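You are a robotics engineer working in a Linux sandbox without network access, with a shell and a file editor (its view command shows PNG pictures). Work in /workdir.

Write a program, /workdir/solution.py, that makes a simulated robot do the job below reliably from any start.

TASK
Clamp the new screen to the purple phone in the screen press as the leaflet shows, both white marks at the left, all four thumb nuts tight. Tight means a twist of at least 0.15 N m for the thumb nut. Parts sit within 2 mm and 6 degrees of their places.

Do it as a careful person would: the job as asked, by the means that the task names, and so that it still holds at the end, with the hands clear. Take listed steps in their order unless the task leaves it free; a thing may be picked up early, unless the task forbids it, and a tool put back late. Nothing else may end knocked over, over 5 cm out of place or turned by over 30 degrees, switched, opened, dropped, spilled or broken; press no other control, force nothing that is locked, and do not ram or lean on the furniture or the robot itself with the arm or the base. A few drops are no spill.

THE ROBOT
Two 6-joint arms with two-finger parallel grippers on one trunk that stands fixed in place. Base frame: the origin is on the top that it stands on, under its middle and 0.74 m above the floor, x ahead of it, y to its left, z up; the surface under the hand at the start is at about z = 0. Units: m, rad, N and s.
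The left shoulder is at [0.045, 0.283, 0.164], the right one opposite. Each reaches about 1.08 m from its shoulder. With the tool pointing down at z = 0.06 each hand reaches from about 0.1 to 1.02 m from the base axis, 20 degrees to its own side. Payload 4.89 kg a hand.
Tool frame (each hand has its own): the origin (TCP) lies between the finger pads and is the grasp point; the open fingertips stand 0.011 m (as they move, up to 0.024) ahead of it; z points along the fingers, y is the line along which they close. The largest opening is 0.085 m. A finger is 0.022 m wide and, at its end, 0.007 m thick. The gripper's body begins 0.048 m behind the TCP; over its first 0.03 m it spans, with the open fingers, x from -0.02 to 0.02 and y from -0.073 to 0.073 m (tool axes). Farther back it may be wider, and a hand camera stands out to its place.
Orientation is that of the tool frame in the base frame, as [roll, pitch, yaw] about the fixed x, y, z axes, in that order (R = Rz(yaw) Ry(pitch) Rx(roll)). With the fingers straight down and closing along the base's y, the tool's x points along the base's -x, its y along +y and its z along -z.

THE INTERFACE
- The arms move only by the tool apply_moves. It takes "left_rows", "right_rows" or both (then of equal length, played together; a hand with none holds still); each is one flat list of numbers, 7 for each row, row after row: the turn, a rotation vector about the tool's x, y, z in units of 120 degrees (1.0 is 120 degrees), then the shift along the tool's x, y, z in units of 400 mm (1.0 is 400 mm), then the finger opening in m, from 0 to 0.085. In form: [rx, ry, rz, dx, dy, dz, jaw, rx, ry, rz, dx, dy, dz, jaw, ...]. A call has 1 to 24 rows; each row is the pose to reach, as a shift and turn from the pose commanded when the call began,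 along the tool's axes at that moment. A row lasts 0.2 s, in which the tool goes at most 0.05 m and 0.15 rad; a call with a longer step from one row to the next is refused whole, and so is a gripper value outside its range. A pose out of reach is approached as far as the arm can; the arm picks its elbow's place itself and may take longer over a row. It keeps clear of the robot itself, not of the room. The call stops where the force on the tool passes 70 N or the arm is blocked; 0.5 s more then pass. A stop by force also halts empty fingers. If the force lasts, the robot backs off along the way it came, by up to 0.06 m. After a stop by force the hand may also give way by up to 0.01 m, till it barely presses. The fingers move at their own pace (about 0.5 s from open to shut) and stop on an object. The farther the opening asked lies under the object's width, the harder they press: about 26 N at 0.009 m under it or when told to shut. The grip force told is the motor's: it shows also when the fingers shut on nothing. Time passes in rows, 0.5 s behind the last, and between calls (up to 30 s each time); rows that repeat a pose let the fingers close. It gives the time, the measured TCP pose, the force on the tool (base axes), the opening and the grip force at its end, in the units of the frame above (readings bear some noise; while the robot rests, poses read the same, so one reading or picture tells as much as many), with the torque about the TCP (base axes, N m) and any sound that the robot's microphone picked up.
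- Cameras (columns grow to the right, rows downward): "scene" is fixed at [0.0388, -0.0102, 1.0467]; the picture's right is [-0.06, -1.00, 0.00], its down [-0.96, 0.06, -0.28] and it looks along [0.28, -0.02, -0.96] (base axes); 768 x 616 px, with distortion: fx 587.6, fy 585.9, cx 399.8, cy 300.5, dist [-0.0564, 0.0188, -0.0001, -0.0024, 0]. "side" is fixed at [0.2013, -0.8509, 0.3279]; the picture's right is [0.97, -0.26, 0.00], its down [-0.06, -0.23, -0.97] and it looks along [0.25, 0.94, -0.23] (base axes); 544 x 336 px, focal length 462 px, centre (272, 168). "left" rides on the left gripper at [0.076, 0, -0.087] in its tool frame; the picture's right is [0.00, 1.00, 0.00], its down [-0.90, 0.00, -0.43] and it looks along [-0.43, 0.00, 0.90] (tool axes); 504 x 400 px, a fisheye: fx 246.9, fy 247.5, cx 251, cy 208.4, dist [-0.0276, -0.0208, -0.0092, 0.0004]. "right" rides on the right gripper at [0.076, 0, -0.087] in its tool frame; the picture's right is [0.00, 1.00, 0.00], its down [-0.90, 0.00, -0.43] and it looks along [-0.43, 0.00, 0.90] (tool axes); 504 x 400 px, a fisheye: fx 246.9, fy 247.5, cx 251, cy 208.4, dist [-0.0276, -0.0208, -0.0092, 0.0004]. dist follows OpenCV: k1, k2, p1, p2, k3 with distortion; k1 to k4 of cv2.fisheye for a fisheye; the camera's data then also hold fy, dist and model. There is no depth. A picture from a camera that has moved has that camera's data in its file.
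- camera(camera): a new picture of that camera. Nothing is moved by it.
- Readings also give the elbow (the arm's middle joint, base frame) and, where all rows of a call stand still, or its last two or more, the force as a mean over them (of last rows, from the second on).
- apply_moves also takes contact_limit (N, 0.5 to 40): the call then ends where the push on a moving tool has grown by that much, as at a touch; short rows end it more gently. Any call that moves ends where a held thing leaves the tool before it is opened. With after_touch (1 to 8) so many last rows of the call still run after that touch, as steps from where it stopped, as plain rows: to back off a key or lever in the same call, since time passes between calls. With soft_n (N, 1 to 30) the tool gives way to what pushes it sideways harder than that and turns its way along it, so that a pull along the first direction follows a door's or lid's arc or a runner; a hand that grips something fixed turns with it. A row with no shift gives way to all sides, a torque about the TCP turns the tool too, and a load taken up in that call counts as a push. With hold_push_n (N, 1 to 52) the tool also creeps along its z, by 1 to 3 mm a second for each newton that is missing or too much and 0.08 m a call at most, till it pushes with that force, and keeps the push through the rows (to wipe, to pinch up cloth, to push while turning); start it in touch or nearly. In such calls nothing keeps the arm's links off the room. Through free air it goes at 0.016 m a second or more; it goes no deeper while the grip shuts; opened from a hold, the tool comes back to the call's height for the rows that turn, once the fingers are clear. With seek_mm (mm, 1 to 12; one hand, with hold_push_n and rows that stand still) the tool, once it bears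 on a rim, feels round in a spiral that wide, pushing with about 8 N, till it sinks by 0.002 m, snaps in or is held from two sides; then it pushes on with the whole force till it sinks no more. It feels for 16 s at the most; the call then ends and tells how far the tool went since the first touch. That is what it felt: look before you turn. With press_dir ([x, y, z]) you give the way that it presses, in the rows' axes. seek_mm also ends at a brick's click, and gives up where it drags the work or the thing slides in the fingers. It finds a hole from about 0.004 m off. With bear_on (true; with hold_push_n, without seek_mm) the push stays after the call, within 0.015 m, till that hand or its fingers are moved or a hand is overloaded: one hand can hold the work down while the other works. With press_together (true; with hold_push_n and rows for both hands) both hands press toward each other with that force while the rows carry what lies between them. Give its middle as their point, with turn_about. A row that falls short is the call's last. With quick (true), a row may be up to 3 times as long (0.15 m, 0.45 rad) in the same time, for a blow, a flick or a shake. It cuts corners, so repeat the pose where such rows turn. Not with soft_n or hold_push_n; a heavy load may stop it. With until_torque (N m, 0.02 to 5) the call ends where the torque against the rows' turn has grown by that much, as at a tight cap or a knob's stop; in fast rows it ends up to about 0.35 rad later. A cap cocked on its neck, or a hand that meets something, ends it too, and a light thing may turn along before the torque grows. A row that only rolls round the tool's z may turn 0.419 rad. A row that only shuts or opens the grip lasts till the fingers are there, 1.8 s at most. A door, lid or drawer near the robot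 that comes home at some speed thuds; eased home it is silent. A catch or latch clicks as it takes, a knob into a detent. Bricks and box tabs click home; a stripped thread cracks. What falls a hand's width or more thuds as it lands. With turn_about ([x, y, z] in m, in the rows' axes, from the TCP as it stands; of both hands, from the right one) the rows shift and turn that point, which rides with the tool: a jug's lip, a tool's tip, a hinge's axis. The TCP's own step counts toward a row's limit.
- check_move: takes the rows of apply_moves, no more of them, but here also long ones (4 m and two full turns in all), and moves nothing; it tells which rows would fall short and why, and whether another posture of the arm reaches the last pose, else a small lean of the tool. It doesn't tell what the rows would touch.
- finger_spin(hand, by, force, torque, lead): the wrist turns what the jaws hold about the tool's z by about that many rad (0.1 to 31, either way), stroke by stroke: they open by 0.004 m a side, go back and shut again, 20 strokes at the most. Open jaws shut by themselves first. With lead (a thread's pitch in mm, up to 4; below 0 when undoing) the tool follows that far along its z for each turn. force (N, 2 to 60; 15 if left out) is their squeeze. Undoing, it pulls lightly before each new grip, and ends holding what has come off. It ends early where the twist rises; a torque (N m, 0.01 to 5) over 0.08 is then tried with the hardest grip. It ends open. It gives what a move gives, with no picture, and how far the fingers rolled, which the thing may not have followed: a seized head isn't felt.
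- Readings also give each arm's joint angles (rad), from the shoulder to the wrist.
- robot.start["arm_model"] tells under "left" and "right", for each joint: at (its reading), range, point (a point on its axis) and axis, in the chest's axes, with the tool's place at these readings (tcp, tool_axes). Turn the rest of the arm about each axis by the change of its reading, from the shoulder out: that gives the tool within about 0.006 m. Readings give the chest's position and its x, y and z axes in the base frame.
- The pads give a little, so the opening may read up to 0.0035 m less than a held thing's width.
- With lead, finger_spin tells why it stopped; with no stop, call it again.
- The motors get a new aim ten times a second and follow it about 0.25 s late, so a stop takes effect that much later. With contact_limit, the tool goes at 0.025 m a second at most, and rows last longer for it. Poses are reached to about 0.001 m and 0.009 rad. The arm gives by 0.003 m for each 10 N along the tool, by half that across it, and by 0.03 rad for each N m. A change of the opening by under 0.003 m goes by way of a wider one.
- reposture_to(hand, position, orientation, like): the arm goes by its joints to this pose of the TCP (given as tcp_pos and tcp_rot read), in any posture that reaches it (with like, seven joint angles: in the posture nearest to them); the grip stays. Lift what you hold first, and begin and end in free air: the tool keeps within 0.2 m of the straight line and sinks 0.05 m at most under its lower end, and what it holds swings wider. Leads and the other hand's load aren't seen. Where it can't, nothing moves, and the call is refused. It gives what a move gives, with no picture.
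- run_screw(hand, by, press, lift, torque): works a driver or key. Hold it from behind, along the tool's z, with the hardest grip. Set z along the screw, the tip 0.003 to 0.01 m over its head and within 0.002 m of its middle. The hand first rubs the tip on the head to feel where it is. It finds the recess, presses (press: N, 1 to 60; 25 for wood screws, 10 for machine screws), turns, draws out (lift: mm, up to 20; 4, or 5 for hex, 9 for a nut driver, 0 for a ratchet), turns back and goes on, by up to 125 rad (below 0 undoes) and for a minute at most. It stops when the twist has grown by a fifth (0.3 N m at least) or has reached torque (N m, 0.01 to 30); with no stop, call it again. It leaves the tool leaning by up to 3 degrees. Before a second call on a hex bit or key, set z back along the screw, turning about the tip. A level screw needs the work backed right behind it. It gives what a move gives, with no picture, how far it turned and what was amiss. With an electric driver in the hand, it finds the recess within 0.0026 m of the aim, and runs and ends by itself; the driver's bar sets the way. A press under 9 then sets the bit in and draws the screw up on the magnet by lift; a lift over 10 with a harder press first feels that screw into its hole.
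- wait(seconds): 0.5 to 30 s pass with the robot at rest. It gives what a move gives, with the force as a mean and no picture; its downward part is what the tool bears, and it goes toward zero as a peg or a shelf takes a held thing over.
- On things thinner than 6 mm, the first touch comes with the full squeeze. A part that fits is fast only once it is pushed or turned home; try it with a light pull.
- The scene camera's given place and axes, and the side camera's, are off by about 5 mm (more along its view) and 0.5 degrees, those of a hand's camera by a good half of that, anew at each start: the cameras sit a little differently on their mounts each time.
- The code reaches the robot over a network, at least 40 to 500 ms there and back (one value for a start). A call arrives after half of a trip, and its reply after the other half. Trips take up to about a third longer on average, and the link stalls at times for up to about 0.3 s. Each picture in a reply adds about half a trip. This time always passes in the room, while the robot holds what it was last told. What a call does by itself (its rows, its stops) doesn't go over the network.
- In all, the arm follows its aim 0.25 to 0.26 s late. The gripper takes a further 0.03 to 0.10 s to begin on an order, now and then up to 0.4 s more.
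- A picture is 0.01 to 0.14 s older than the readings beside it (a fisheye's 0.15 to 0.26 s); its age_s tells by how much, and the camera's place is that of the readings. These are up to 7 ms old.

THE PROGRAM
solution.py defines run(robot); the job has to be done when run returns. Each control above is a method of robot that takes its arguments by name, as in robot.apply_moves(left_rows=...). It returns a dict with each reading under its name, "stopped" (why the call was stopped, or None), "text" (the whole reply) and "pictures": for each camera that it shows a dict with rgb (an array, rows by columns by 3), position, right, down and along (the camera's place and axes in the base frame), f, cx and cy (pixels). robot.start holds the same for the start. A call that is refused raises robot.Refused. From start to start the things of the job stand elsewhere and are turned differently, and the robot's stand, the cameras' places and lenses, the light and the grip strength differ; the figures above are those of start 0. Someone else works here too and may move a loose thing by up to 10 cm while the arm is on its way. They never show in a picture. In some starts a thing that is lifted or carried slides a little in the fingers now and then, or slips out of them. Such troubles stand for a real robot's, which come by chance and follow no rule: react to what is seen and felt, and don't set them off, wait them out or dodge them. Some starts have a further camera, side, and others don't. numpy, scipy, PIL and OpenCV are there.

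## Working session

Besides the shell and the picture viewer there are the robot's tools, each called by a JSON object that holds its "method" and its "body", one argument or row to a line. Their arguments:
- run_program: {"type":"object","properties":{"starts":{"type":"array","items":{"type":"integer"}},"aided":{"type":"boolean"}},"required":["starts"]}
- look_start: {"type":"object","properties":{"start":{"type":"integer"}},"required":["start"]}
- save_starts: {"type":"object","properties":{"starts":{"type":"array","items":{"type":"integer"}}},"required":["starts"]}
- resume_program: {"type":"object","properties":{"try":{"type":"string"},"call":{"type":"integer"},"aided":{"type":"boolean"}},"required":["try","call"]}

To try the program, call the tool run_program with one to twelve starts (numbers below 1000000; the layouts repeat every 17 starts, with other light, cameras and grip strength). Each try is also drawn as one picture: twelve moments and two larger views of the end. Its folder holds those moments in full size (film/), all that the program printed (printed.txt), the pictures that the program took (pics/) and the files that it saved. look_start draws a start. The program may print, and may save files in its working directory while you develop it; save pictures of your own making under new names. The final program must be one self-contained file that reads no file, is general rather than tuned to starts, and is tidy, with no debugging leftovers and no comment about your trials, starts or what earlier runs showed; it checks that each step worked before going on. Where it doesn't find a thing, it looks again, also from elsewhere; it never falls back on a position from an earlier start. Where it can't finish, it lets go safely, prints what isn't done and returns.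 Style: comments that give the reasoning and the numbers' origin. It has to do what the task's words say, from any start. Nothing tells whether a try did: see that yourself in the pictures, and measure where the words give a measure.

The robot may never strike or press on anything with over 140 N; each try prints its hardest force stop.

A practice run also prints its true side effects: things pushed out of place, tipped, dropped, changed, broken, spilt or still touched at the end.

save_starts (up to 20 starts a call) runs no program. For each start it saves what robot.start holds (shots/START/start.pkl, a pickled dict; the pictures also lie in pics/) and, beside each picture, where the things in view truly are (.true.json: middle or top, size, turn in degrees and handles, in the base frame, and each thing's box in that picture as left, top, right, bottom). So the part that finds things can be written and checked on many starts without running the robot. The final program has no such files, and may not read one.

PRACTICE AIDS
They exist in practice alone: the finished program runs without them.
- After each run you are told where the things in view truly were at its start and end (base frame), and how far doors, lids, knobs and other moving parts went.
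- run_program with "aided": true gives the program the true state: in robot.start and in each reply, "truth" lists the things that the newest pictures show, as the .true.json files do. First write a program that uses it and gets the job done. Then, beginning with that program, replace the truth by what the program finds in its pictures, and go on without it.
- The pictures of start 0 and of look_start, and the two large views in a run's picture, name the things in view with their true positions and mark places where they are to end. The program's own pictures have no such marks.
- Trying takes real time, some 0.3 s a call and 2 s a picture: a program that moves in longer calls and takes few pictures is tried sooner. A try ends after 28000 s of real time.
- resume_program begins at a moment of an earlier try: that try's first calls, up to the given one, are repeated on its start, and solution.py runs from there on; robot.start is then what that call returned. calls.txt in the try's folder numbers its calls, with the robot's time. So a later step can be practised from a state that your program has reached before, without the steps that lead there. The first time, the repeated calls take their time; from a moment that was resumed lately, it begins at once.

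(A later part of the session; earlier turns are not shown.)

```bash
cd /workdir && cat src/40_job.py src/50_run.py
```

```text
# --------------------------------------------------------------------------------------
# The job
# --------------------------------------------------------------------------------------
FACING = -np.pi / 2             # the press's yaw with its label towards the robot
ORDER = SLABS + ('bar',) + RINGS
PITCH = 1.0                     # mm, of the 6 mm studs
# A nut's thread bites 5.4 mm over its seat. It is first spun down to 1.3 mm over it, which the
# camera tells from the former within 1.2 mm.
THREAD_START, RUN_DOWN, STARTED = 0.0054, 0.0013, 0.0038
# N m. The stages end half as high again as the 0.15 asked. The fingers may slip on a nut at
# that twist, so the test whether it still turns is made a little lower.
STAGES, PROOF = (0.07, 0.14, 0.22), 0.19
FAST_ANGLE = 0.8                # rad: the fingers give this much on a nut that doesn't turn
TRIES = 8
# Pushes (N) that count as a touch. Parts that fit the nest closely rub on it with 4 N.
TOUCH = {'phone': 9, 'screen': 4, 'pad': 9, 'plate': 9, 'bar': 6, 'buffer': 6, 'nut': 4}
# Heights over the seat that count as home where that is more than 2 mm. The fingertips meet
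# the phone before the screen does; a bar or buffer that is well on its studs slides the rest when
# let go; a nut drops 3.5 mm over the stud's end before its thread bites.
HOME = {'screen': 0.006, 'bar': 0.004, 'buffer': 0.008, 'nut': 0.0078}


class Job:
    def __init__(self, robot):
        self.robot = robot
        self.arms = [Arm(robot, 'left'), Arm(robot, 'right')]
        self.cameras = Cameras(robot, self.arms)
        self.bench = self.planner = self.chooser = self.lookout = None
        self.tight = False

    def survey(self):
        """Find the bench, the press and what parts show. Where the start's pictures don't do,
        the hands draw up and back, which frees the fixed camera's view and widens their own."""
        views = {name: self.cameras.view(name, self.robot.start['pictures'][name]) for name in self.cameras.names}
        self.bench = self.cameras.find_bench(views)
        for _ in range(2):
            if self.bench is None:
                for arm in self.arms:
                    arm.slide(arm.tool.moved(0.05 * UP + 0.15 * (arm.link.base - arm.tool.p) * [1, 1, 0]))
                views = {name: self.cameras.look(name) for name in self.cameras.names}
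                self.bench = self.cameras.find_bench(views)
        if self.bench is None:
            raise Trouble("the mats can't be found")
        self.planner = Planner(self.bench, self.arms)
        self.chooser = Chooser(self.bench, self.planner)
        self.lookout = Lookout(self.cameras, self.chooser)
        self.lookout.find_press(views.values())
        for view in views.values():
            self.bench.notice(view)

    def persist(self, step, *arguments):
        """Do a step; after trouble, get clear and try again."""
        for attempt in range(TRIES):
            try:
                if attempt:
                    self.recover()
                return step(*arguments)
            except (Trouble, self.robot.Refused) as trouble:
                print(f'Trouble: {trouble}')
        raise Trouble(f'{TRIES} tries failed')

    @staticmethod
    def rise(arm):
        if headroom(arm.tool, arm.load) > 0.005:
            top = way_up(arm.tool, arm.out, arm.load)[-1]
            arm.slide(arm.tool.moved(0.012 * arm.out), 0.004)       # slowly past the walls and studs
            arm.slide(top)
        arm.out = UP

    def let_go(self, arm):
        load, arm.load, arm.out = arm.load, None, steepest(arm.tool.R)
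        arm.set_jaws(span(load.kind, load.pose.inverse()) + SPARE)
        self.rise(arm)

    def work_free(self, arm):
        """Lift a load that may be wedged, and leave it if it is: it must not take the press with
        it, which weighs 7.7 N. Tells whether it came free."""
        place, kind = arm.tool @ arm.load.pose, arm.load.kind
        wedged = arm.slide(arm.tool.moved(0.04 * UP), 0.004, soft_n=3, contact_limit=6)
        if wedged:
            self.lookout.doubt(kind, place.p)
            self.let_go(arm)
        return not wedged

    def recover(self):
        """Leave both hands empty at travelling height."""
        for arm in self.arms:
            if arm.load and not arm.holding:        # the call ended where the part fell
                self.lookout.last_seen[arm.load.kind] = arm.tool.p
                self.lookout.doubt(arm.load.kind, arm.tool.p)
                arm.load = None
            elif not arm.load and abs(arm.gap - arm.opening) > 0.003:   # shut on something
                arm.set_jaws(np.clip(arm.gap + SPARE, arm.opening, OPEN))
            elif arm.load and headroom(arm.tool, arm.load) > 0.015:
                self.work_free(arm)
            self.rise(arm)
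            if arm.load:
                self.set_down(arm)

    # ---- the press ----
    def face_press(self):
        """Turn the press if its label doesn't face the robot: the leaflet's left and the robot's
        left are then the same."""
        if not self.lookout.label_known:
            raise Trouble('no camera gets near enough to the press')
        centre = self.bench.press.p
        for _ in range(4):
            angle = wrap(FACING - self.bench.press.yaw)
            if abs(angle) < np.pi / 4:
                return
            self.turn_press(centre, angle if abs(angle) < 1.8 else angle / 2)
        raise Trouble("the press doesn't turn")

    def turn_press(self, centre, angle):
        """Hold one end of the nest and turn the press flat on the bench (lifted, it would sag in
        the fingers), round a point near `centre` where its corners pass the things beside it."""
        def swing(pivot, hold):
            press = self.bench.press
            return [Pose.flat(*pivot, press.yaw + angle * share) @ hold for share in np.linspace(0, 1, 19)]

        rim = np.c_[rectangle(*SIZE['press'][:2], 0.002, 0.012)[:, :2], np.zeros(40)]
        beside = self.bench.mats + [part.box for part in self.bench.loose]

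        def squeeze(pivot):
            swept = np.vstack([pose.out(rim) for pose in swing(pivot, Pose([0, 0, 0.001]))])
            return 0.1 * np.linalg.norm(pivot - centre) - min(0.012, *(box.distance(swept).min() for box in beside))

        pivot = min(centre + corners(*[np.linspace(-0.024, 0.024, 7)] * 2, [0]), key=squeeze)
        # The nest's end is 0.077 m across; at this height the tips stay 2 mm over the base.
        ends = [Pose([x, 0, 0.0325], tool_axes(heading)) for x in (-0.0635, 0.0635) for heading in (0, np.pi)]

        def awkward(option):
            arm, hold = option
            poses = [self.bench.press @ hold] + swing(pivot, hold)
            rolls = np.array([arm.link.config(pose)[5] for pose in poses])
            unwinds = np.abs(np.diff(rolls)).max() > 1
            cost = self.planner.cost(arm, poses + way_up(poses[0]), OPEN) + self.chooser.failures(arm, poses[0])
            return np.inf if unwinds else cost

        arm, hold = min(itertools.product(self.arms, ends), key=awkward)
        if np.isinf(awkward((arm, hold))):
            raise Trouble('no arm can turn the press')
        arm.opening = OPEN
        self.planner.travel(arm, way_up(self.bench.press @ hold)[-1], swing(pivot, hold)[::6])
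        self.lookout.track_press(self.cameras.look(arm.side))
        self.go_down(arm, self.bench.press @ hold, 0.02)
        arm.set_jaws(0.0)
        if abs(arm.gap - 2 * NEST_OUTER[1]) > 0.004:
            raise Trouble('the fingers missed the nest')
        poses = swing(pivot, hold)
        stopped = arm.slide(poses[0], 0.005) or arm.play(poses[1:])
        turned = arm.tool @ hold.inverse()
        self.bench.press = Pose.flat(*turned.p[:2], 0, turned.yaw)
        arm.set_jaws(OPEN)
        self.rise(arm)
        self.lookout.track_press(self.cameras.look(arm.side))
        if stopped:
            raise Trouble(f'turning the press was stopped ({stopped})')

    # ---- taking a part ----
    def go_down(self, arm, goal, height, out=UP):
        """Bring the open fingers down round something, aiming anew at that height over the goal."""
        before, arm.out = goal.moved(out * height / out[2]), out
        with self.chooser.trying(arm, goal):
            touched = arm.slide(before, 0.005, contact_limit=6)
            if not touched:
                arm.settle(before, 0.0015)
                touched = arm.slide(goal, 0.004, contact_limit=6)
            if (arm.tool.p - goal.p)[2] > 0.004:
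                raise Trouble('the fingers met something on their way down' if touched else 'the arm fell short')
            if not touched:
                arm.settle(goal, 0.0008)

    @staticmethod
    def touch_down(arm, goal, beyond):
        """Go down till something is touched, at most that far under the goal. The last stretch
        is slow, since the arm's mass makes even 25 mm a second a hard knock."""
        touched = arm.slide(goal.moved(0.007 * UP), 0.005, contact_limit=3)
        return touched or arm.slide(goal.moved(-beyond * UP), 0.001, contact_limit=3)

    def drag(self, part):
        """Pull a part that can't be gripped into the open by the friction of the fingertips."""
        plan = self.chooser.dragging(part)
        self.lookout.doubt(part.kind, part.pose.p + (plan[2] if plan else 0))
        if plan is None:
            raise Trouble(f'no arm can reach the {part.kind}')
        arm, touch, shift = plan
        self.chooser.failed.append((arm, touch))    # if it has to be done again, then differently
        arm.opening = 0.0
        self.planner.travel(arm, way_up(touch)[-1], [touch, touch.moved(shift)])
        if self.touch_down(arm, touch, 0.012):
            for _ in range(round(np.linalg.norm(shift) / 0.03)):
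                arm.slide(arm.tool.moved(0.03 * shift / np.linalg.norm(shift)), 0.002, hold_push_n=4,
                          press_dir=(-arm.tool.R[2]).tolist())
        self.rise(arm)

    def reach_for(self, kind):
        """Bring a hand over a part of this kind. Gives the part and a grip, once the part has
        been examined, or measured from about where that grip begins."""
        part, seen_by = self.lookout.candidate(kind), None
        for _ in range(5):
            self.lookout.last_seen[kind] = part.pose.p
            grip = NO_GRIP if part.askew else self.chooser.picking(part, self.seats(kind))
            if grip is NO_GRIP and part.examined:
                grip = self.chooser.rescuing(part)
            if grip is NO_GRIP:
                if part.examined:
                    self.drag(part)
                else:
                    self.lookout.doubt(kind, part.pose.p)
                part = self.lookout.candidate(kind)
                continue
            arm, way = grip.arm, way_up(part.pose @ grip.hold, grip.out)
            sure = part.examined or arm is seen_by and np.linalg.norm(way[-1].p - arm.tool.p) < 0.03
            arm.opening = grip.opening
            self.planner.travel(arm, way[-1], way)
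            if sure:
                return part, grip
            part, seen_by = self.lookout.locate(arm, part), arm
        raise Trouble(f'no grip is found for the {kind}')

    def pick(self, part, grip):
        arm, kind, goal = grip.arm, part.kind, part.pose @ grip.hold
        try:
            self.go_down(arm, goal, max(SIZE[kind][2], 0.016 * part.askew) + 0.004, grip.out)
            with self.chooser.trying(arm, goal):
                arm.set_jaws(0.0)
                gap = arm.gap
                # An askew part may shift between the fingers; it will be looked at again anyway.
                if not arm.holding or not part.askew and not -0.004 < gap - SIZE[kind][1] < 0.0025:
                    arm.set_jaws(grip.opening)
                    raise Trouble(f'the fingers shut to {gap:.4f} m, which is not the width of the {kind}')
        except Trouble:
            self.lookout.doubt(kind, part.pose.p)
            raise
        # The pads centre and square the part; along and into them it stays where it lay.
        axes = grip.hold.R.T @ turn(UP * np.arctan2(-grip.hold.R[0, 1], grip.hold.R[1, 1]) * (kind in RINGS))
        centre = Pose(arm.tool.into(middle(kind, part.pose).p) * [1, 0, 1], axes)
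        arm.load = Part(kind, centre @ Pose([0, 0, -SIZE[kind][2] / 2]))
        self.bench.loose = [other for other in self.bench.loose if other.pose.apart(part.pose) > 0.01]
        if grip.direct:
            self.lookout.note_load(arm)
        if part.askew and not self.work_free(arm):
            self.chooser.failed.append((arm, goal))
            raise Trouble(f'the {kind} is wedged')
        self.rise(arm)

    # ---- putting it down ----
    def seats(self, kind):
        return [self.bench.press @ seat for seat in self.bench.seats(kind)]

    def carry(self, arm, seat, spins=False):
        way = way_up(seat @ arm.load.pose.inverse(), UP, arm.load)
        self.planner.travel(arm, way[-1], way + all_round(way[0]) * spins)

    @staticmethod
    def hover(arm, seat, height, within):
        """Hold the load still at this height over a seat."""
        goal = seat.moved(height * UP) @ arm.load.pose.inverse()
        if arm.slide(goal, 0.01, contact_limit=6):
            raise Trouble(f'the {arm.load.kind} met something on its way down')
        arm.settle(goal, within)

    @staticmethod
    def lower(arm, seat):
        """Go down till the load touches or is 1.5 mm under its seat, giving way to what pushes
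        it sideways. Gives the height over the seat at which it ends."""
        goal = seat @ arm.load.pose.inverse()
        arm.slide(arm.towards(goal.moved(-0.0015 * UP)), 0.001, soft_n=1.5, contact_limit=TOUCH[arm.load.kind])
        return (arm.tool.p - goal.p)[2]

    @staticmethod
    def feel(arm, seat):
        """Let the load, which rests on a rim or a stud's end, feel round for its way in."""
        arm.play([arm.tool] * 3, hold_push_n=10, seek_mm=4, press_dir=(-arm.tool.R[2]).tolist())
        return ((arm.tool @ arm.load.pose).p - seat.p)[2]

    def set_down(self, arm):
        """Lay the load on a bare spot, to be taken anew from there."""
        kind = arm.load.kind
        release, rest = self.chooser.resting_place(arm, self.seats(kind))
        if release is None:
            raise Trouble(f'no place to set the {kind} down')
        self.carry(arm, release)
        self.touch_down(arm, release @ arm.load.pose.inverse(), 0.002)
        self.let_go(arm)
        self.bench.loose.append(Part(kind, rest, 2.0))
        if kind in self.lookout.doubts:
            self.lookout.doubt(kind, rest.p)

    def insert(self, arm, seat):
        """Put the load into the nest or over the studs; `seat` is in the press's frame."""
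        kind = arm.load.kind
        entry, home = NEST_TOP if kind in SLABS else STUD_TOP, HOME.get(kind, 0.002)
        for _ in range(3):
            for height in sorted({STUD_TOP, entry}, reverse=True):
                self.hover(arm, self.bench.press @ seat, height + 0.008 - SEAT[kind], 0.003)
                self.lookout.check_load(arm)
            goal = self.bench.press @ seat
            self.hover(arm, goal, entry + 0.003 - SEAT[kind], 0.0007)
            height = self.lower(arm, goal)
            if height < home and kind == 'screen':  # nothing guides it, and its recess leaves 0.7 mm
                self.hover(arm, goal, height + 0.0008, 0.0004)
            if height < home or kind != 'screen' and self.feel(arm, goal) < home:
                return
        raise Trouble(f"the {kind} doesn't go into its place")

    def fit(self, kind):
        """Fetch the next part of this kind and put it in its place. One that lies upside down
        takes two moves to be righted."""
        self.confirm()
        if not self.bench.missing(kind):
            return
        for _ in range(6):
            part, grip = self.reach_for(kind)
            self.pick(part, grip)
            arm = grip.arm
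            goal = self.chooser.placing(arm, arm.load, self.seats(kind))[1] if grip.direct else None
            if goal is not None:
                break
            self.set_down(arm)
        else:
            raise Trouble(f"the {kind} can't be brought to the press")
        part = Part(kind, self.bench.press.inverse() @ goal)
        self.carry(arm, goal, kind == 'nut')
        self.insert(arm, part.pose)
        self.bench.fitted.append(part)
        if kind == 'nut':
            self.run_down(arm, THREAD_START)
        else:
            self.let_go(arm)
        self.lookout.verify(arm, part)
        self.confirm()

    def stand_over(self, part):
        """Bring the handier arm over a fitted part, and see where it is. Gives the arm and an
        upright hold."""
        def awkward(option):
            arm, _, way = option
            return self.planner.cost(arm, way, opening_for(part.kind)) + self.chooser.failures(arm, way[0])

        arm, hold, way = min(((arm, hold, way_up(self.bench.press @ part.pose @ hold))
                              for arm in self.arms for hold in holds(part.kind, 0.0)), key=awkward)
        arm.opening = opening_for(part.kind)
        self.planner.travel(arm, way[-1], way + all_round(way[0]) * (part.kind == 'nut'))
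        self.lookout.verify(arm, part)
        return arm, hold

    def confirm(self):
        """Look at any part whose fitting was cut short, and spin a nut again that hasn't gone
        down its thread."""
        def unsure(part):
            return part.seen is None or part.kind == 'nut' and part.seen.p[2] - SEAT['nut'] > STARTED

        for part in list(filter(unsure, self.bench.fitted)):
            arm, hold = self.stand_over(part)
            if unsure(part):
                height = min(part.seen.p[2] - SEAT['nut'], THREAD_START)
                self.go_down(arm, self.bench.press @ part.pose.moved(height * UP) @ hold, 0.016)
                self.run_down(arm, height)
                self.lookout.verify(arm, part)
            if unsure(part):
                raise Trouble("a nut doesn't take the thread")

    def fitted(self, kind, spot):
        """The part in the press nearest to a spot there, after any that was lost is put back."""
        self.confirm()
        while self.bench.missing(kind):
            self.fit(kind)
        return min((part for part in self.bench.fitted if part.kind == kind), key=lambda part: part.pose.apart(spot))

    def centre_screen(self):
        """The screen may have come to lie on the phone's rim, up to 2.5 mm off. Then the shut
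        fingertips slide it home, overshooting by what the arm gives."""
        seat = Pose.flat(*self.bench.fitted[0].pose.p[:2], SEAT['screen'])
        for allowed in (0.0013, 0.0013, 0.0016, 0.002):
            screen = self.fitted('screen', seat)
            arm, hold = self.stand_over(screen)
            seen, distance = screen.seen, screen.seen.apart(seat)
            if distance < allowed:
                return
            arm.set_jaws(0.0)
            # It is pushed by its marked half, since the mark is what was measured.
            touch = self.bench.press @ seen @ Pose([-0.012, 0, SIZE['screen'][2] + tip_reach(0)], hold.R)
            self.touch_down(arm, touch, 0.003)
            shift = self.bench.press.R @ (seat.p - seen.p) * [1, 1, 0] * (1 + 0.0006 / distance)
            arm.slide(arm.tool.moved(shift), 0.0005, hold_push_n=4)
            self.rise(arm)
        raise Trouble("the screen doesn't stay in the middle")

    # ---- the nuts ----
    def spin(self, arm, angle, torque):
        """Turn the nut between the fingers clockwise by this angle, or till it takes this twist.
        Gives how far the fingers went, and whether the twist was reached."""
        arm.load, arm.opening, total = None, opening_for('nut'), 0.0
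        for _ in range(3):                          # a call lasts for about three turns
            reply = arm.read(self.robot.finger_spin(hand=arm.side, by=angle - total, torque=torque, lead=PITCH))
            total, why = total + reply['fingers rolled'], reply['stopped']
            if why or total > angle - 1:
                break
        if why and 'twist' not in why and 'too hard' not in why:
            raise Trouble(f'turning a nut was stopped ({why})')
        return total, bool(why)

    def run_down(self, arm, height):
        """Spin a nut down from this height to just over its buffer. Tightened alone, it would
        lever the bar's other end up so far that no nut could be started there."""
        self.spin(arm, 2 * np.pi * (height - RUN_DOWN) * 1000 / PITCH, STAGES[0])
        self.rise(arm)

    def tighten(self, seat, torque):
        """Twist a nut to the torque. Gives the angle that this took."""
        nut = self.fitted('nut', seat)
        arm, hold = self.stand_over(nut)
        self.go_down(arm, self.bench.press @ nut.pose.moved(0.0005 * UP) @ hold, 0.016)
        angle, resisted = self.spin(arm, 18, torque)
        self.rise(arm)
        if not resisted:
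            raise Trouble('a nut turns without getting tight')
        return angle

    def tighten_all(self):
        """Crosswise and by stages, so that the screen is pressed evenly. Tightening one nut
        eases others, so up to three more rounds follow, till none of them turns any more."""
        seats = [Pose.flat(*STUDS[k], SEAT['nut']) for k in (0, 3, 1, 2)]
        for torque in STAGES + (PROOF,) * 3:
            angles = [self.persist(self.tighten, seat, torque) for seat in seats]
            if torque == PROOF and max(angles) < FAST_ANGLE:
                break
        self.tight = True

    def withdraw(self):
        """End with both hands empty and well over the bench. A part that can't be taken to a
        bare spot is set down straight below."""
        with suppress(Trouble, self.robot.Refused):
            if self.lookout:
                self.recover()
        for arm in self.arms:
            held, arm.load = arm.load, None
            with suppress(Trouble, self.robot.Refused):
                if held:
                    arm.slide(Pose(arm.tool.p * [1, 1, 0], arm.tool.R), 0.005, contact_limit=4)
                    arm.set_jaws(opening_for(held.kind))
                self.rise(arm)
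                if arm.tool.p[2] < 0.2:
                    arm.slide(arm.tool.moved(0.06 * UP), contact_limit=10)

    def undone(self):
        left = [f'fit the {kind} ({self.bench.missing(kind) if self.bench else COUNT[kind]} to go)'
                for kind in ORDER if not self.bench or self.bench.missing(kind)]
        return left + ['tighten the nuts'] * (not self.tight)

    def work(self):
        self.survey()
        for arm in self.arms:
            self.persist(self.lookout.calibrate, arm)
        self.persist(self.face_press)
        for kind in ORDER:
            while self.bench.missing(kind):
                self.persist(self.fit, kind)
            if kind == 'screen':
                self.persist(self.centre_screen)
        self.tighten_all()


def run(robot):
    job = Job(robot)
    try:
        job.work()
    except (Trouble, robot.Refused) as trouble:
        print(f'Giving up: {trouble}. Not done: {", ".join(job.undone())}.')
    finally:
        job.withdraw()
```

```bash
cd /workdir && cat src/22_fallen.py && cat devlog.py devrun.py rp.py && cat e9.py e4.py && cat mk.py && ls runs | tail -40
```

```text
# --------------------------------------------------------------------------------------
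# Finding a part that has fallen, and may lie on anything and any way up
# --------------------------------------------------------------------------------------
def likeness(view, kind):
    """Per pixel, how far it may belong to such a part. Bare metal mirrors the room, so it is
    known only by having no strong colour; a screen is black but for its glare."""
    maps = colour_maps(view.tone)
    if kind in COLOUR:
        return maps[COLOUR[kind]]
    plain = 1 - np.max([maps[name] for name in ('red', 'orange', 'yellow', 'blue')], 0)
    if kind == 'screen':
        return plain * np.maximum(ramp(-view.tone[..., 2], 0.6, 1.0), 0.4 * maps['grey'])
    return plain * (1 - maps['dark'] * (kind == 'plate'))


def silhouette_fit(kind, view, like, smooth, centres, axes, margin):
    """For trial poses (middles and axes), how well the part's colour fills its silhouette and
    changes across that, judged `margin` to either side. 1 is a perfect fit."""
    length, width, height = SIZE[kind]
    camera, rim = view.pose, outline(kind, 16 if kind in RINGS else 28)

    def pixels(local):
        spots = view.pixels(camera.into(local @ axes.transpose(0, 2, 1) + centres[:, None]))
        whole = np.clip(np.rint(spots), 0, np.array(like.shape[::-1]) - 1).astype(int)
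        return (whole[..., 1], whole[..., 0]), view.shows(spots)

    # The silhouette runs through that corner of the rim's cross-section which lies farthest
    # in the direction (out, up) that is square to the line of sight.
    section = [(0, NUT_HUB), (0, height), (width / 2 - HUB_RADIUS, 0)] if kind == 'nut' else [(0, 0), (0, height)]
    inset, level = np.subtract(section, (0, height / 2)).T
    eye = np.einsum('nij,ni->nj', axes, camera.p - centres)
    up = ((rim[:, :2] * rim[:, 2:]).sum(1) - eye[:, :2] @ rim[:, 2:].T) * np.sign(eye[:, 2:])
    out, up = [part / np.hypot(eye[:, 2:], up) for part in (np.abs(eye[:, 2:]), up)]
    k = (up[..., None] * level - out[..., None] * inset).argmax(-1)
    (inner, seen), (outer, seen_too) = [
        pixels(np.dstack([rim[:, :2] + (d * out - inset[k])[..., None] * rim[:, 2:], level[k] + d * up]))
        for d in (-margin, margin)]
    change = 1 - np.exp(-np.linalg.norm((view.tone[inner] - view.tone[outer]) * [2, 2, 1], axis=-1) / 0.3)
    body, shown = pixels(corners(np.linspace(-0.35, 0.35, 3 if kind in RINGS else 7) * length,
                                 np.array([-0.25, 0, 0.25]) * width, [0]))
    fill = like[body] * (smooth[body] if kind == 'plate' else 1)
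    if kind == 'phone':                             # its battery is darker than its ends
        light = view.tone[body][..., 2].reshape(-1, 7, 3)
        fill *= ramp(np.median(light[:, [0, -1]], (1, 2)) - light[:, 2:5].mean((1, 2)), -0.3, 0.4)[:, None]
    # What is out of sight counts as a middling fit.
    return np.where(seen & seen_too, like[inner] * change, 0.4).mean(1) * np.where(shown, fill, 0.7).mean(1)


def search(kind, views, centre, radius):
    """(fit, pose) of the distinct rough poses within `radius` of a spot that suit the views, best
    first. Random trials are bred: the best of each neighbourhood gets ever nearer offspring."""
    random = np.random.default_rng(0)
    length, width, height = SIZE[kind]
    likes = [likeness(view, kind) for view in views]
    smooth = [1 - ramp(cv2.morphologyEx(view.tone[..., 2], cv2.MORPH_GRADIENT, np.ones((7, 7))), 0.1, 0.3)
              for view in views]
    # The first trials lie where all views show the part's colour.
    centres = random.uniform([-radius, -radius, 0.002], [radius, radius, 0.055], (150000, 3)) + centre * [1, 1, 0]
    odds = 1e-9 + np.prod([np.where(view.shows(spots), map_coordinates(cv2.blur(like, (9, 9)), spots.T[::-1], order=0), 0.3)
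                           for view, like in zip(views, likes) for spots in [view.project(centres)]], 0)
    count = 12000 if kind in SLABS else 5000
    centres = centres[random.choice(len(centres), count, p=odds / odds.sum())]
    tilts = (0.2, 0.15, 0) if kind in SLABS else (1.5, 0.2, 0) if kind == 'bar' else (1.5, 1.5, 0)
    axes = (Rotation.from_rotvec(np.outer(random.uniform(0, 2 * np.pi, count), UP))
            * Rotation.from_rotvec(random.normal(0, tilts, (count, 3))))
    for margin in np.geomspace(0.008 if kind in SLABS else 0.004, 0.0012, 16):
        fits = np.mean([silhouette_fit(kind, *maps, centres, axes.as_matrix(), margin)
                        for maps in zip(views, likes, smooth)], 0)
        order = np.argsort(-fits)
        _, first = np.unique(np.floor(centres[order, :2] / (0.4 * width)), axis=0, return_index=True)
        best = order[np.sort(first)[:40]]
        found = [(fits[k], Pose(centres[k], axes[k].as_matrix())) for k in best]
        parents = np.repeat(best, 30)
        steps = margin * random.uniform(0.1, 0.9, (len(parents), 1)) * random.normal(size=(len(parents), 6))
        steps[::30] = 0
        centres = centres[parents] + steps[:, :3]
        axes = axes[parents] * Rotation.from_rotvec(3 * steps[:, 3:] / [width, length, length])
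    return [(fit, pose @ Pose([0, 0, -height / 2])) for k, (fit, pose) in enumerate(found)
            if all(pose.apart(other) > 0.5 * width for _, other in found[:k])]


def guesses(kind, rough, ground):
    """(pose, spread, steady) for the ways in which a part found at a rough pose may lie:
    propped on something, or steady on the ground on a face or on its edge."""
    _, width, height = SIZE[kind]
    centre, half = middle(kind, rough).p, Pose([0, 0, -height / 2])
    lying, standing = [Pose.flat(*centre[:2], ground + size / 2, rough.yaw) for size in (height, width)]
    if kind in RINGS:
        yield rough, (0.003, 0.003, 0.003, 0.3, 0.3, 1e-5), False
        for roll in (0, np.pi)[:1 + (kind == 'nut')]:
            yield lying @ rolled(roll) @ half, (0.003, 0.003, 0.0002, 1e-5, 1e-5, 1e-5), True
        for yaw in np.arange(8 if kind == 'nut' else 4) * np.pi / 4:
            yield standing @ Pose.flat(0, 0, 0, yaw) @ rolled(np.pi / 2) @ half, (0.003, 0.0002, 0.003, 1e-5, 0.3, 1e-5), True
        return
    yield lying @ half, (0.004, 0.004, 0.0003, 1e-5, 1e-5, 0.05), True
    if kind in SLABS:
        yield rough, (0.004, 0.004, 0.004, 0.15, 0.1, 0.05), False
        return
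    yield standing @ rolled(np.pi / 2) @ half, (0.004, 0.0005, 0.004, 1e-5, 0.05, 1e-5), True
    pitched = Pose.flat(*centre, rough.yaw) @ Pose([0, 0, 0], turn([0, -np.arcsin(rough.R[2, 0]), 0]))
    for roll in np.arange(-1, 3) * np.pi / 4:
        yield pitched @ rolled(roll) @ half, (0.004, 0.004, 0.004, 0.1, 0.05, 0.05), False


def pin_down(kind, views, rough, ground):
    """(pose, share, steady) of the guess whose edges suit all the views best. A steady one has
    fewer numbers to fit, for which it is allowed a tenth of the share."""
    def best(model, ways, reaches):
        return max(((*measure(views, model, guess @ way, spread, reaches=reaches), steady)
                    for guess, spread, steady in guesses(kind, rough, ground) for way in ways),
                   key=lambda fit: fit[1] + 0.1 * fit[2])

    same = Pose([0, 0, 0])
    pose, share, steady = best(kind, [same, HALF_TURN], (10, 6, 4, 3, 2)) if kind == 'phone' else (rough, 0, False)
    if share < 0.6:                                 # a phone's print is surer than its double rim
        pose, share, steady = best('fallen ' * (kind in ('phone', 'bar', 'buffer')) + kind, [same], (6, 4, 3, 2))
    return pose, share, steady and share > 0.55


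def flipped(kind, pose):
    """The pose of a part turned over where it lies."""
    return middle(kind, pose) @ rolled(np.pi) @ Pose([0, 0, -SIZE[kind][2] / 2])


def marked_way(kind, views, pose):
    """A phone's or screen's pose with its white mark at -x, and the share of its print's edges
    that agree. Glare can pass for the mark by its brightness, but not by its four edges."""
    ways = [pose, pose @ HALF_TURN]
    if kind == 'phone':
        return max((measure(views, kind, way) for way in ways), key=lambda fit: fit[1])
    shares = [measure(views, 'screen mark', way, (0.001, 0.001) + (1e-5,) * 4, reaches=(4, 3, 2))[1] for way in ways]
    return ways[np.argmax(shares)], max(shares)


# ---- development only ----
import pickle, time
np.set_printoptions(precision=4, suppress=True, linewidth=220)
LOG = open('log.txt', 'w')
def log(*a):
    LOG.write(" ".join(map(str, a)) + "\n"); LOG.flush()
class Spy:
    """Logs every call; keeps the pictures with their readings."""
    def __init__(s, robot):
        s._r = robot; s.start = robot.start; s.Refused = robot.Refused; s.last = robot.start; s.n = 0; s.pics = []; s.truth = robot.start.get('truth')
    def __getattr__(s, name):
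        f = getattr(s._r, name)
        def call(**k):
            s.n += 1
            try:
                o = f(**k)
            except s.Refused as e:
                log(f'#{s.n} {name} REFUSED {e}'); raise
            opts = {a: b for a, b in k.items() if not a.endswith('_rows')}
            if name == 'camera':
                s.pics.append((s.n, k['camera'], {a: b for a, b in s.last.items() if a not in ('pictures', 'truth')}, o['pictures'][k['camera']], o.get('truth')))
                s.truth = o.get('truth')
                log(f'#{s.n} camera {k["camera"]} pic {len(s.pics) - 1}')
                return o
            if 'left_tcp_pos' not in o:
                log(f'#{s.n} {name} {o["text"][:200]}'); return o
            s.last = o
            h = k.get('hand') or ('left' if 'left_rows' in k else 'right' if 'right_rows' in k else s.__dict__.get('h', 'left')); s.h = h
            rows = k.get(h + '_rows', [])
            extra = {a: b for a, b in o.items() if not a.startswith(('left_', 'right_', 'chest')) and a not in ('t', 'text', 'pictures', 'truth', 'stopped')}
            log(f'#{s.n} t={o["t"]:.1f} {name[:5]} {h[0]} n={len(rows) // 7} {opts or ""} p={np.round(np.array(o[h + "_tcp_pos"]) * 1000, 1).tolist()} r={o[h + "_tcp_rot"]} F={o[h + "_wrist_force"]} T={o[h + "_wrist_torque"]} gap={o[h + "_finger_gap"]} {o[h + "_finger_force"]} {o["stopped"] or ""} {extra or ""}')
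            if name in ('finger_spin',): log('   TEXT', ' | '.join(l for l in o['text'].split('\n') if not l.startswith(('left_', 'right_', 'chest', 't:'))))
            return o
        return call
    def save(s):
        pickle.dump(s.pics, open('pics.pkl', 'wb'))


import builtins, traceback
NAMES = {'screen press': 'press', 'screenless phone': 'phone', 'new screen': 'screen', 'silicone pad': 'pad', 'pressure plate': 'plate', 'clamp bar': 'bar', 'rubber buffer': 'buffer', 'thumb nut': 'nut'}
SPY = None
def print(*a):
    log('PRINT', *a); builtins.print(*a)
def fmt(p): return f'{np.round(p.p * 1000, 1).tolist()} {np.degrees(p.yaw):.1f} tilt {np.degrees(np.arccos(np.clip(p.R[2, 2], -1, 1))):.1f}'
def true(kind, p):
    c = [t for t in (SPY.truth or []) if NAMES.get(t['name']) == kind]
    if not c: return ''
    t = min(c, key=lambda t: np.hypot(*(t['centre'][:2] - p.p[:2])))
    q = np.r_[t['centre'][:2], t['foot_top_z'][0]] - p.p if kind == 'press' else t['centre'] - middle(kind, p).p
    return f"| true {np.round(q * 1000, 1).tolist()} yaw {t['yaw']} tilt {t['tilt']}"
_measure = measure
QUIET = [0]
def measure(views, kind, guess, spread=LYING, hidden=None, reaches=(8, 5, 3, 2, 2)):
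    r = _measure(views, kind, guess, spread, hidden, reaches); d = guess.inverse() @ r[0]
    if not QUIET[0]: log(f'  measure {kind} {spread[0]} d={np.round(d.p * 1000, 1).tolist()} {np.round(turn_of(d.R) * 1000).tolist()} share {r[1]:.2f} at {fmt(r[0])}', true('screen' if kind == 'screen mark' else kind.split()[-1], r[0]))
    return r
_pin = pin_down
def pin_down(kind, views, rough, ground):
    QUIET[0] = 1; r = _pin(kind, views, rough, ground); QUIET[0] = 0
    log(f'  pin {kind} g={ground:.3f} {fmt(r[0])} share {r[1]:.2f} steady {r[2]}', true(kind, r[0])); return r
_search = search
def search(kind, views, centre, radius):
    r = _search(kind, views, centre, radius); log(f'  search {kind} {np.round(centre[:2] * 1000)}', ' '.join(f'{np.round(middle(kind, p).p * 1000).astype(int).tolist()}{f:.2f}' for f, p in r[:6])); return r
_label = label_contrast
def label_contrast(view, press):
    r = _label(view, press); log(f'  label {r:.3f}'); return r
def traced(cls, name, show=lambda s, a, r: '', before=False):
    f = getattr(cls, name); static = isinstance(cls.__dict__[name], staticmethod)
    def g(s, *a, **k):
        if before: log(f'== {name}', show(s, a, None))
        t = time.process_time(); r = f(*a, **k) if static else f(s, *a, **k)
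        if not before: log(f'  {name} ({time.process_time() - t:.1f}s)', show(s, a, r))
        return r
    setattr(cls, name, g)
traced(Job, 'fit', lambda s, a, r: a[0], True); traced(Job, 'recover', before=True); traced(Job, 'set_down', before=True); traced(Job, 'turn_press', lambda s, a, r: a[1], True); traced(Job, 'tighten', lambda s, a, r: f'{a[0].p[:2]} {a[1]}', True)
traced(Job, 'lower', lambda s, a, r: f'{r * 1000:.1f} miss {np.round(a[1].into((a[0].tool @ a[0].load.pose).p) * 1000, 1).tolist()}')
traced(Job, 'feel', lambda s, a, r: f'{r * 1000:.1f} miss {np.round(a[1].into((a[0].tool @ a[0].load.pose).p) * 1000, 1).tolist()}')
traced(Job, 'spin', lambda s, a, r: f'{a[1:]} -> {r[0]:.2f} {r[1]}')
traced(Lookout, 'seated', lambda s, a, r: f'{a[1].kind} {np.round((r[0].p - a[1].pose.p) * 1000, 1).tolist()} share {r[1]:.2f}' + ' multi' * (len(a[0]) > 1))
_rec = Lookout.recognise; RECS = []
def recognise(s, kind, views, spot):
    b = s.bench; RECS.append(dict(kind=kind, pics=list(range(len(SPY.pics) - len(views), len(SPY.pics))), spot=spot, frame=b.frame.p, press=(b.press.p, b.press.R), sheet=(b.furniture[-1].centre.p, b.furniture[-1].centre.R), fitted=[(p.kind, p.pose.p, p.pose.R) for p in b.fitted]))
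    pickle.dump(RECS, open('recs.pkl', 'wb')); return _rec(s, kind, views, spot)
Lookout.recognise = recognise
traced(Lookout, 'examine', lambda s, a, r: f'{a[0]} ' + (f'{fmt(r.pose)} askew {r.askew} {true(r.kind, r.pose)}' if r else 'none'))
traced(Bench, 'notice', lambda s, a, r: ' '.join(f'{p.kind}{np.round(p.pose.p[:2] * 1000).astype(int).tolist()}{p.score:.2f}' for p in s.loose if len(a) < 2 or a[1] is None or np.hypot(*(p.pose.p - a[1])[:2]) < 0.15))
def gfmt(part, r):
    if r.arm is None: return 'none'
    g = part.pose @ r.hold; u = g.R[2]
    return f'{part.kind} {r.cost:.2f} {r.arm.side} lean {np.arctan2(u[0], -u[2]):.2f} roll {-np.arcsin(u[1]):.2f} open {r.opening:.3f} at {np.round(g.into(middle(part.kind, part.pose).p) * 1000, 1)} direct {r.direct}'
_picking = Chooser.picking
def picking(s, part, seats, choices=None):
    t = time.process_time(); r = _picking(s, part, seats, choices)
    if choices is None: log(f'  picking ({time.process_time() - t:.1f}s)', gfmt(part, r))
    return r
Chooser.picking = picking
traced(Chooser, 'rescuing', lambda s, a, r: gfmt(a[0], r))
traced(Chooser, 'dragging', lambda s, a, r: f'{r[0].side} at {np.round(r[1].p * 1000)} lean {np.arccos(min(1, -r[1].R[2, 2])):.2f} by {np.round(r[2] * 1000)}' if r else 'none')
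traced(Chooser, 'resting_place', lambda s, a, r: f'{fmt(r[0])} rest {fmt(r[1])}' if r[0] else 'none')
_cal = calibrate
def calibrate(arm, views, press):
    r = _cal(arm, views, press); d = CAMERA_MOUNT.inverse() @ arm.mount
    log(f'  CALIB {arm.side} {len(views)} share {r[1]:.2f} {fmt(r[0])} mount {np.round(d.p * 1000, 1)} {np.round(turn_of(d.R) * 1000, 1)}', true('press', r[0])); MOUNTS[arm.side] = (arm.mount.p, arm.mount.R); return r
MOUNTS = {}
if FAST:
    Job.run_down = lambda s, arm, h: s.let_go(arm); STARTED = 1
    Job.tighten_all = lambda s: None
_run = run
def run(robot):
    global SPY
    SPY = Spy(robot); t0 = time.time()
    try:
        _run(SPY)
    except Exception:
        log(traceback.format_exc()); raise
    finally:
        log('END real', time.time() - t0, 'cpu', time.process_time())
        try:
            robot.wait(seconds=0.5); T = robot.camera(camera='scene').get('truth') or []
            log('FINAL', [(NAMES[t['name']], t['centre'], t['yaw'], t['tilt']) for t in T if t['name'] in NAMES])
        except Exception as e: log('FINAL?', e)
        SPY.save(); pickle.dump(MOUNTS, open('mounts.pkl', 'wb'))
# replay helpers: views of a run's pictures with its calibrated mounts
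import pickle, sys, time, json, glob
exec(''.join(open(f).read() for f in sorted(glob.glob('/workdir/src/*.py'))))
np.set_printoptions(precision=2,suppress=True,linewidth=200)
NAMES={'screen press':'press','screenless phone':'phone','new screen':'screen','silicone pad':'pad','pressure plate':'plate','clamp bar':'bar','rubber buffer':'buffer','thumb nut':'nut'}
class R: pass
class Run:
    def __init__(s,name):
        d=glob.glob(f'/workdir/runs/{name}*')[0]; s.P=pickle.load(open(d+'/pics.pkl','rb')); s.M=pickle.load(open(d+'/mounts.pkl','rb'))
    def view(s,i):
        n,name,o,c,t=s.P[i]; r=R(); r.start=dict(o,pictures={}); s.arms=[Arm(r,h) for h in ('left','right')]
        for a in s.arms:
            if a.side in s.M: a.mount=Pose(*s.M[a.side])
        return Cameras(r,s.arms).view(name,c)
    def true(s,i,kind,near=None):
        c=[t for t in s.P[i][4] if NAMES.get(t['name'])==kind]
        if near is not None: c.sort(key=lambda t:np.hypot(*(t['centre'][:2]-np.array(near[:2]))))
        t=c[0]; return Pose.flat(*t['centre'][:2],0 if kind=='press' else t['centre'][2]-SIZE[kind][2]/2,np.radians(t['yaw']+90*(kind=='bar')))
def draw(v,kind,pose,sc=4,half=None):
    im=v.rgb[:,:,::-1].copy(); im=255*(im/255)**0.7; im[v.hidden>0]=im[v.hidden>0]*0.8+[40,0,0]; im=cv2.resize(np.uint8(np.clip(im,0,255)),None,fx=sc,fy=sc,interpolation=cv2.INTER_CUBIC)
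    local=v.pose.inverse()@pose; rows=edges_of(kind,local.inverse().p); sp,ac,off,sh=edge_offsets(v,local,rows,None,2)
    for s,o,h in zip(sp,off,sh):
        if h: cv2.circle(im,tuple(np.int32((s+0.5)*sc)),1,(0,255,0) if abs(o)<1 else (0,0,255),-1)
    if half:
        c=np.int32((sp.min(0)+sp.max(0))/2*sc); im=cv2.copyMakeBorder(im,half[1],half[1],half[0],half[0],0); im=im[c[1]:c[1]+2*half[1],c[0]:c[0]+2*half[0]]
    return im
def sheet(ims,cols):
    while len(ims)%cols: ims.append(ims[0]*0)
    cv2.imwrite('/workdir/tmp/a.png',np.vstack([np.hstack(ims[k:k+cols]) for k in range(0,len(ims),cols)]))
# injected drops within the real flow
RNG = None; PLAN = {}
_carry, _play, _setdown = Job.carry, Arm.play, Job.set_down
def carry(s, arm, seat, spins=False):
    kind = arm.load.kind; arm.inject = None
    if PLAN.get(kind, 0) > 0 and seat.p[2] > 0.012 and seat.apart(s.bench.press) < 0.07:
        PLAN[kind] -= 1
        goal = way_up(seat @ arm.load.pose.inverse(), UP, arm.load)[-1]
        arm.inject = (goal, RNG.uniform(0.02, max(0.03, min(REACH, arm.tool.apart(goal)))))
    _carry(s, arm, seat, spins); arm.inject = None
def play(arm, poses, **o):
    inj = getattr(arm, 'inject', None)
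    j = next((i for i, p in enumerate(poses) if p.apart(inj[0]) <= inj[1]), None) if inj and arm.load else None
    if j is None: return _play(arm, poses, **o)
    arm.inject = None; poses = (list(poses) + list(poses[-1:]) * 2)[:j + 3]; rows = []
    for i, p in enumerate(poses):
        step = arm.tool.inverse() @ p
        rows += [*turn_of(step.R) / np.radians(120), *step.p / 0.4, min(OPEN, opening_for(arm.load.kind) + 0.01) if i >= j else 0.0]
    arm.read(arm.robot.apply_moves(**{arm.side + '_rows': [float(v) for v in rows]}))
    log('INJECT', arm.load.kind, f'{inj[1]:.3f}'); return _play(arm, [arm.tool] * 3)
Job.carry, Arm.play = carry, play
REACH = 0.2
_run0 = _run
def _run(robot):
    global RNG
    seed = int(abs(robot.start['left_tcp_pos'][0]) * 1e4 + abs(robot.start['right_tcp_pos'][1]) * 1e4); RNG = np.random.default_rng(seed)
    PLAN.update(phone=1, screen=1, pad=1, plate=1, bar=1, buffer=1, nut=2)
    _run0(robot)
# screen set down off-centre; one nut not spun at first
_insert, _down, _centre = Job.insert, Job.run_down, Job.centre_screen
SKIP = [1]
def insert(s, arm, seat):
    if arm.load.kind == 'screen':
        a = RNG.uniform(0, 2 * np.pi); off = 0.0024 * np.array([np.cos(a), np.sin(a), 0]); log('INJECT screen off', off); seat = seat.moved(off)
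    _insert(s, arm, seat)
def run_down(s, arm, h):
    if SKIP and len(s.bench.seats('nut')) == 2:
        SKIP.pop(); log('INJECT no spin'); s.let_go(arm); return
    _down(s, arm, h)
def centre(s):
    log('== centre'); _centre(s); log('== centred')
_run1 = _run
def _run(robot):
    Job.insert, Job.run_down, Job.centre_screen = insert, run_down, centre
    _run1(robot)
# injected drops within the real flow
RNG = None; PLAN = {}
_carry, _play, _setdown = Job.carry, Arm.play, Job.set_down
def carry(s, arm, seat, spins=False):
    kind = arm.load.kind; arm.inject = None
    if PLAN.get(kind, 0) > 0 and seat.p[2] > 0.012 and seat.apart(s.bench.press) < 0.07:
        PLAN[kind] -= 1
        goal = way_up(seat @ arm.load.pose.inverse(), UP, arm.load)[-1]
        arm.inject = (goal, RNG.uniform(0.02, max(0.03, min(REACH, arm.tool.apart(goal)))))
    _carry(s, arm, seat, spins); arm.inject = None
def play(arm, poses, **o):
    inj = getattr(arm, 'inject', None)
    j = next((i for i, p in enumerate(poses) if p.apart(inj[0]) <= inj[1]), None) if inj and arm.load else None
    if j is None: return _play(arm, poses, **o)
    arm.inject = None; poses = (list(poses) + list(poses[-1:]) * 2)[:j + 3]; rows = []
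    for i, p in enumerate(poses):
        step = arm.tool.inverse() @ p
        rows += [*turn_of(step.R) / np.radians(120), *step.p / 0.4, min(OPEN, opening_for(arm.load.kind) + 0.01) if i >= j else 0.0]
    arm.read(arm.robot.apply_moves(**{arm.side + '_rows': [float(v) for v in rows]}))
    log('INJECT', arm.load.kind, f'{inj[1]:.3f}'); return _play(arm, [arm.tool] * 3)
Job.carry, Arm.play = carry, play
REACH = 0.2
_run0 = _run
def _run(robot):
    global RNG
    seed = int(abs(robot.start['left_tcp_pos'][0]) * 1e4 + abs(robot.start['right_tcp_pos'][1]) * 1e4); RNG = np.random.default_rng(seed)
    PLAN.update(phone=1, screen=1, pad=1, plate=1, bar=1, buffer=1, nut=2)
    _run0(robot)
# mk.py OUT SRC starts... : an extra that runs SRC's _run only on these starts (the others run the real job)
import sys,pickle
keys=[tuple(pickle.load(open(f'shots/{s}/start.pkl','rb'))['left_tcp_pos']) for s in sys.argv[3:]]
src=open(sys.argv[2]).read()
open(sys.argv[1],'w').write('_real = _run\n'+src+f'\n_exp = _run\ndef _run(robot):\n    return (_exp if any(np.allclose(robot.start["left_tcp_pos"], k, atol=0.0006) for k in {keys}) else _real)(robot)\n')
019_start5
019_start9
020_start5
020_start9
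021_start10
021_start11
021_start12
021_start13
021_start14
021_start15
022_start11
022_start12
022_start15
022_start2
023_start0
023_start11
023_start12
023_start15
023_start2
023_start3
024_start15
024_start2
024_start61
024_start62
024_start63
024_start64
024_start66
024_start67
025_start17
025_start20
025_start22
025_start26
025_start35
025_start70
025_start72
025_start74
025_start75
025_start76
025_start82
025_start84
```

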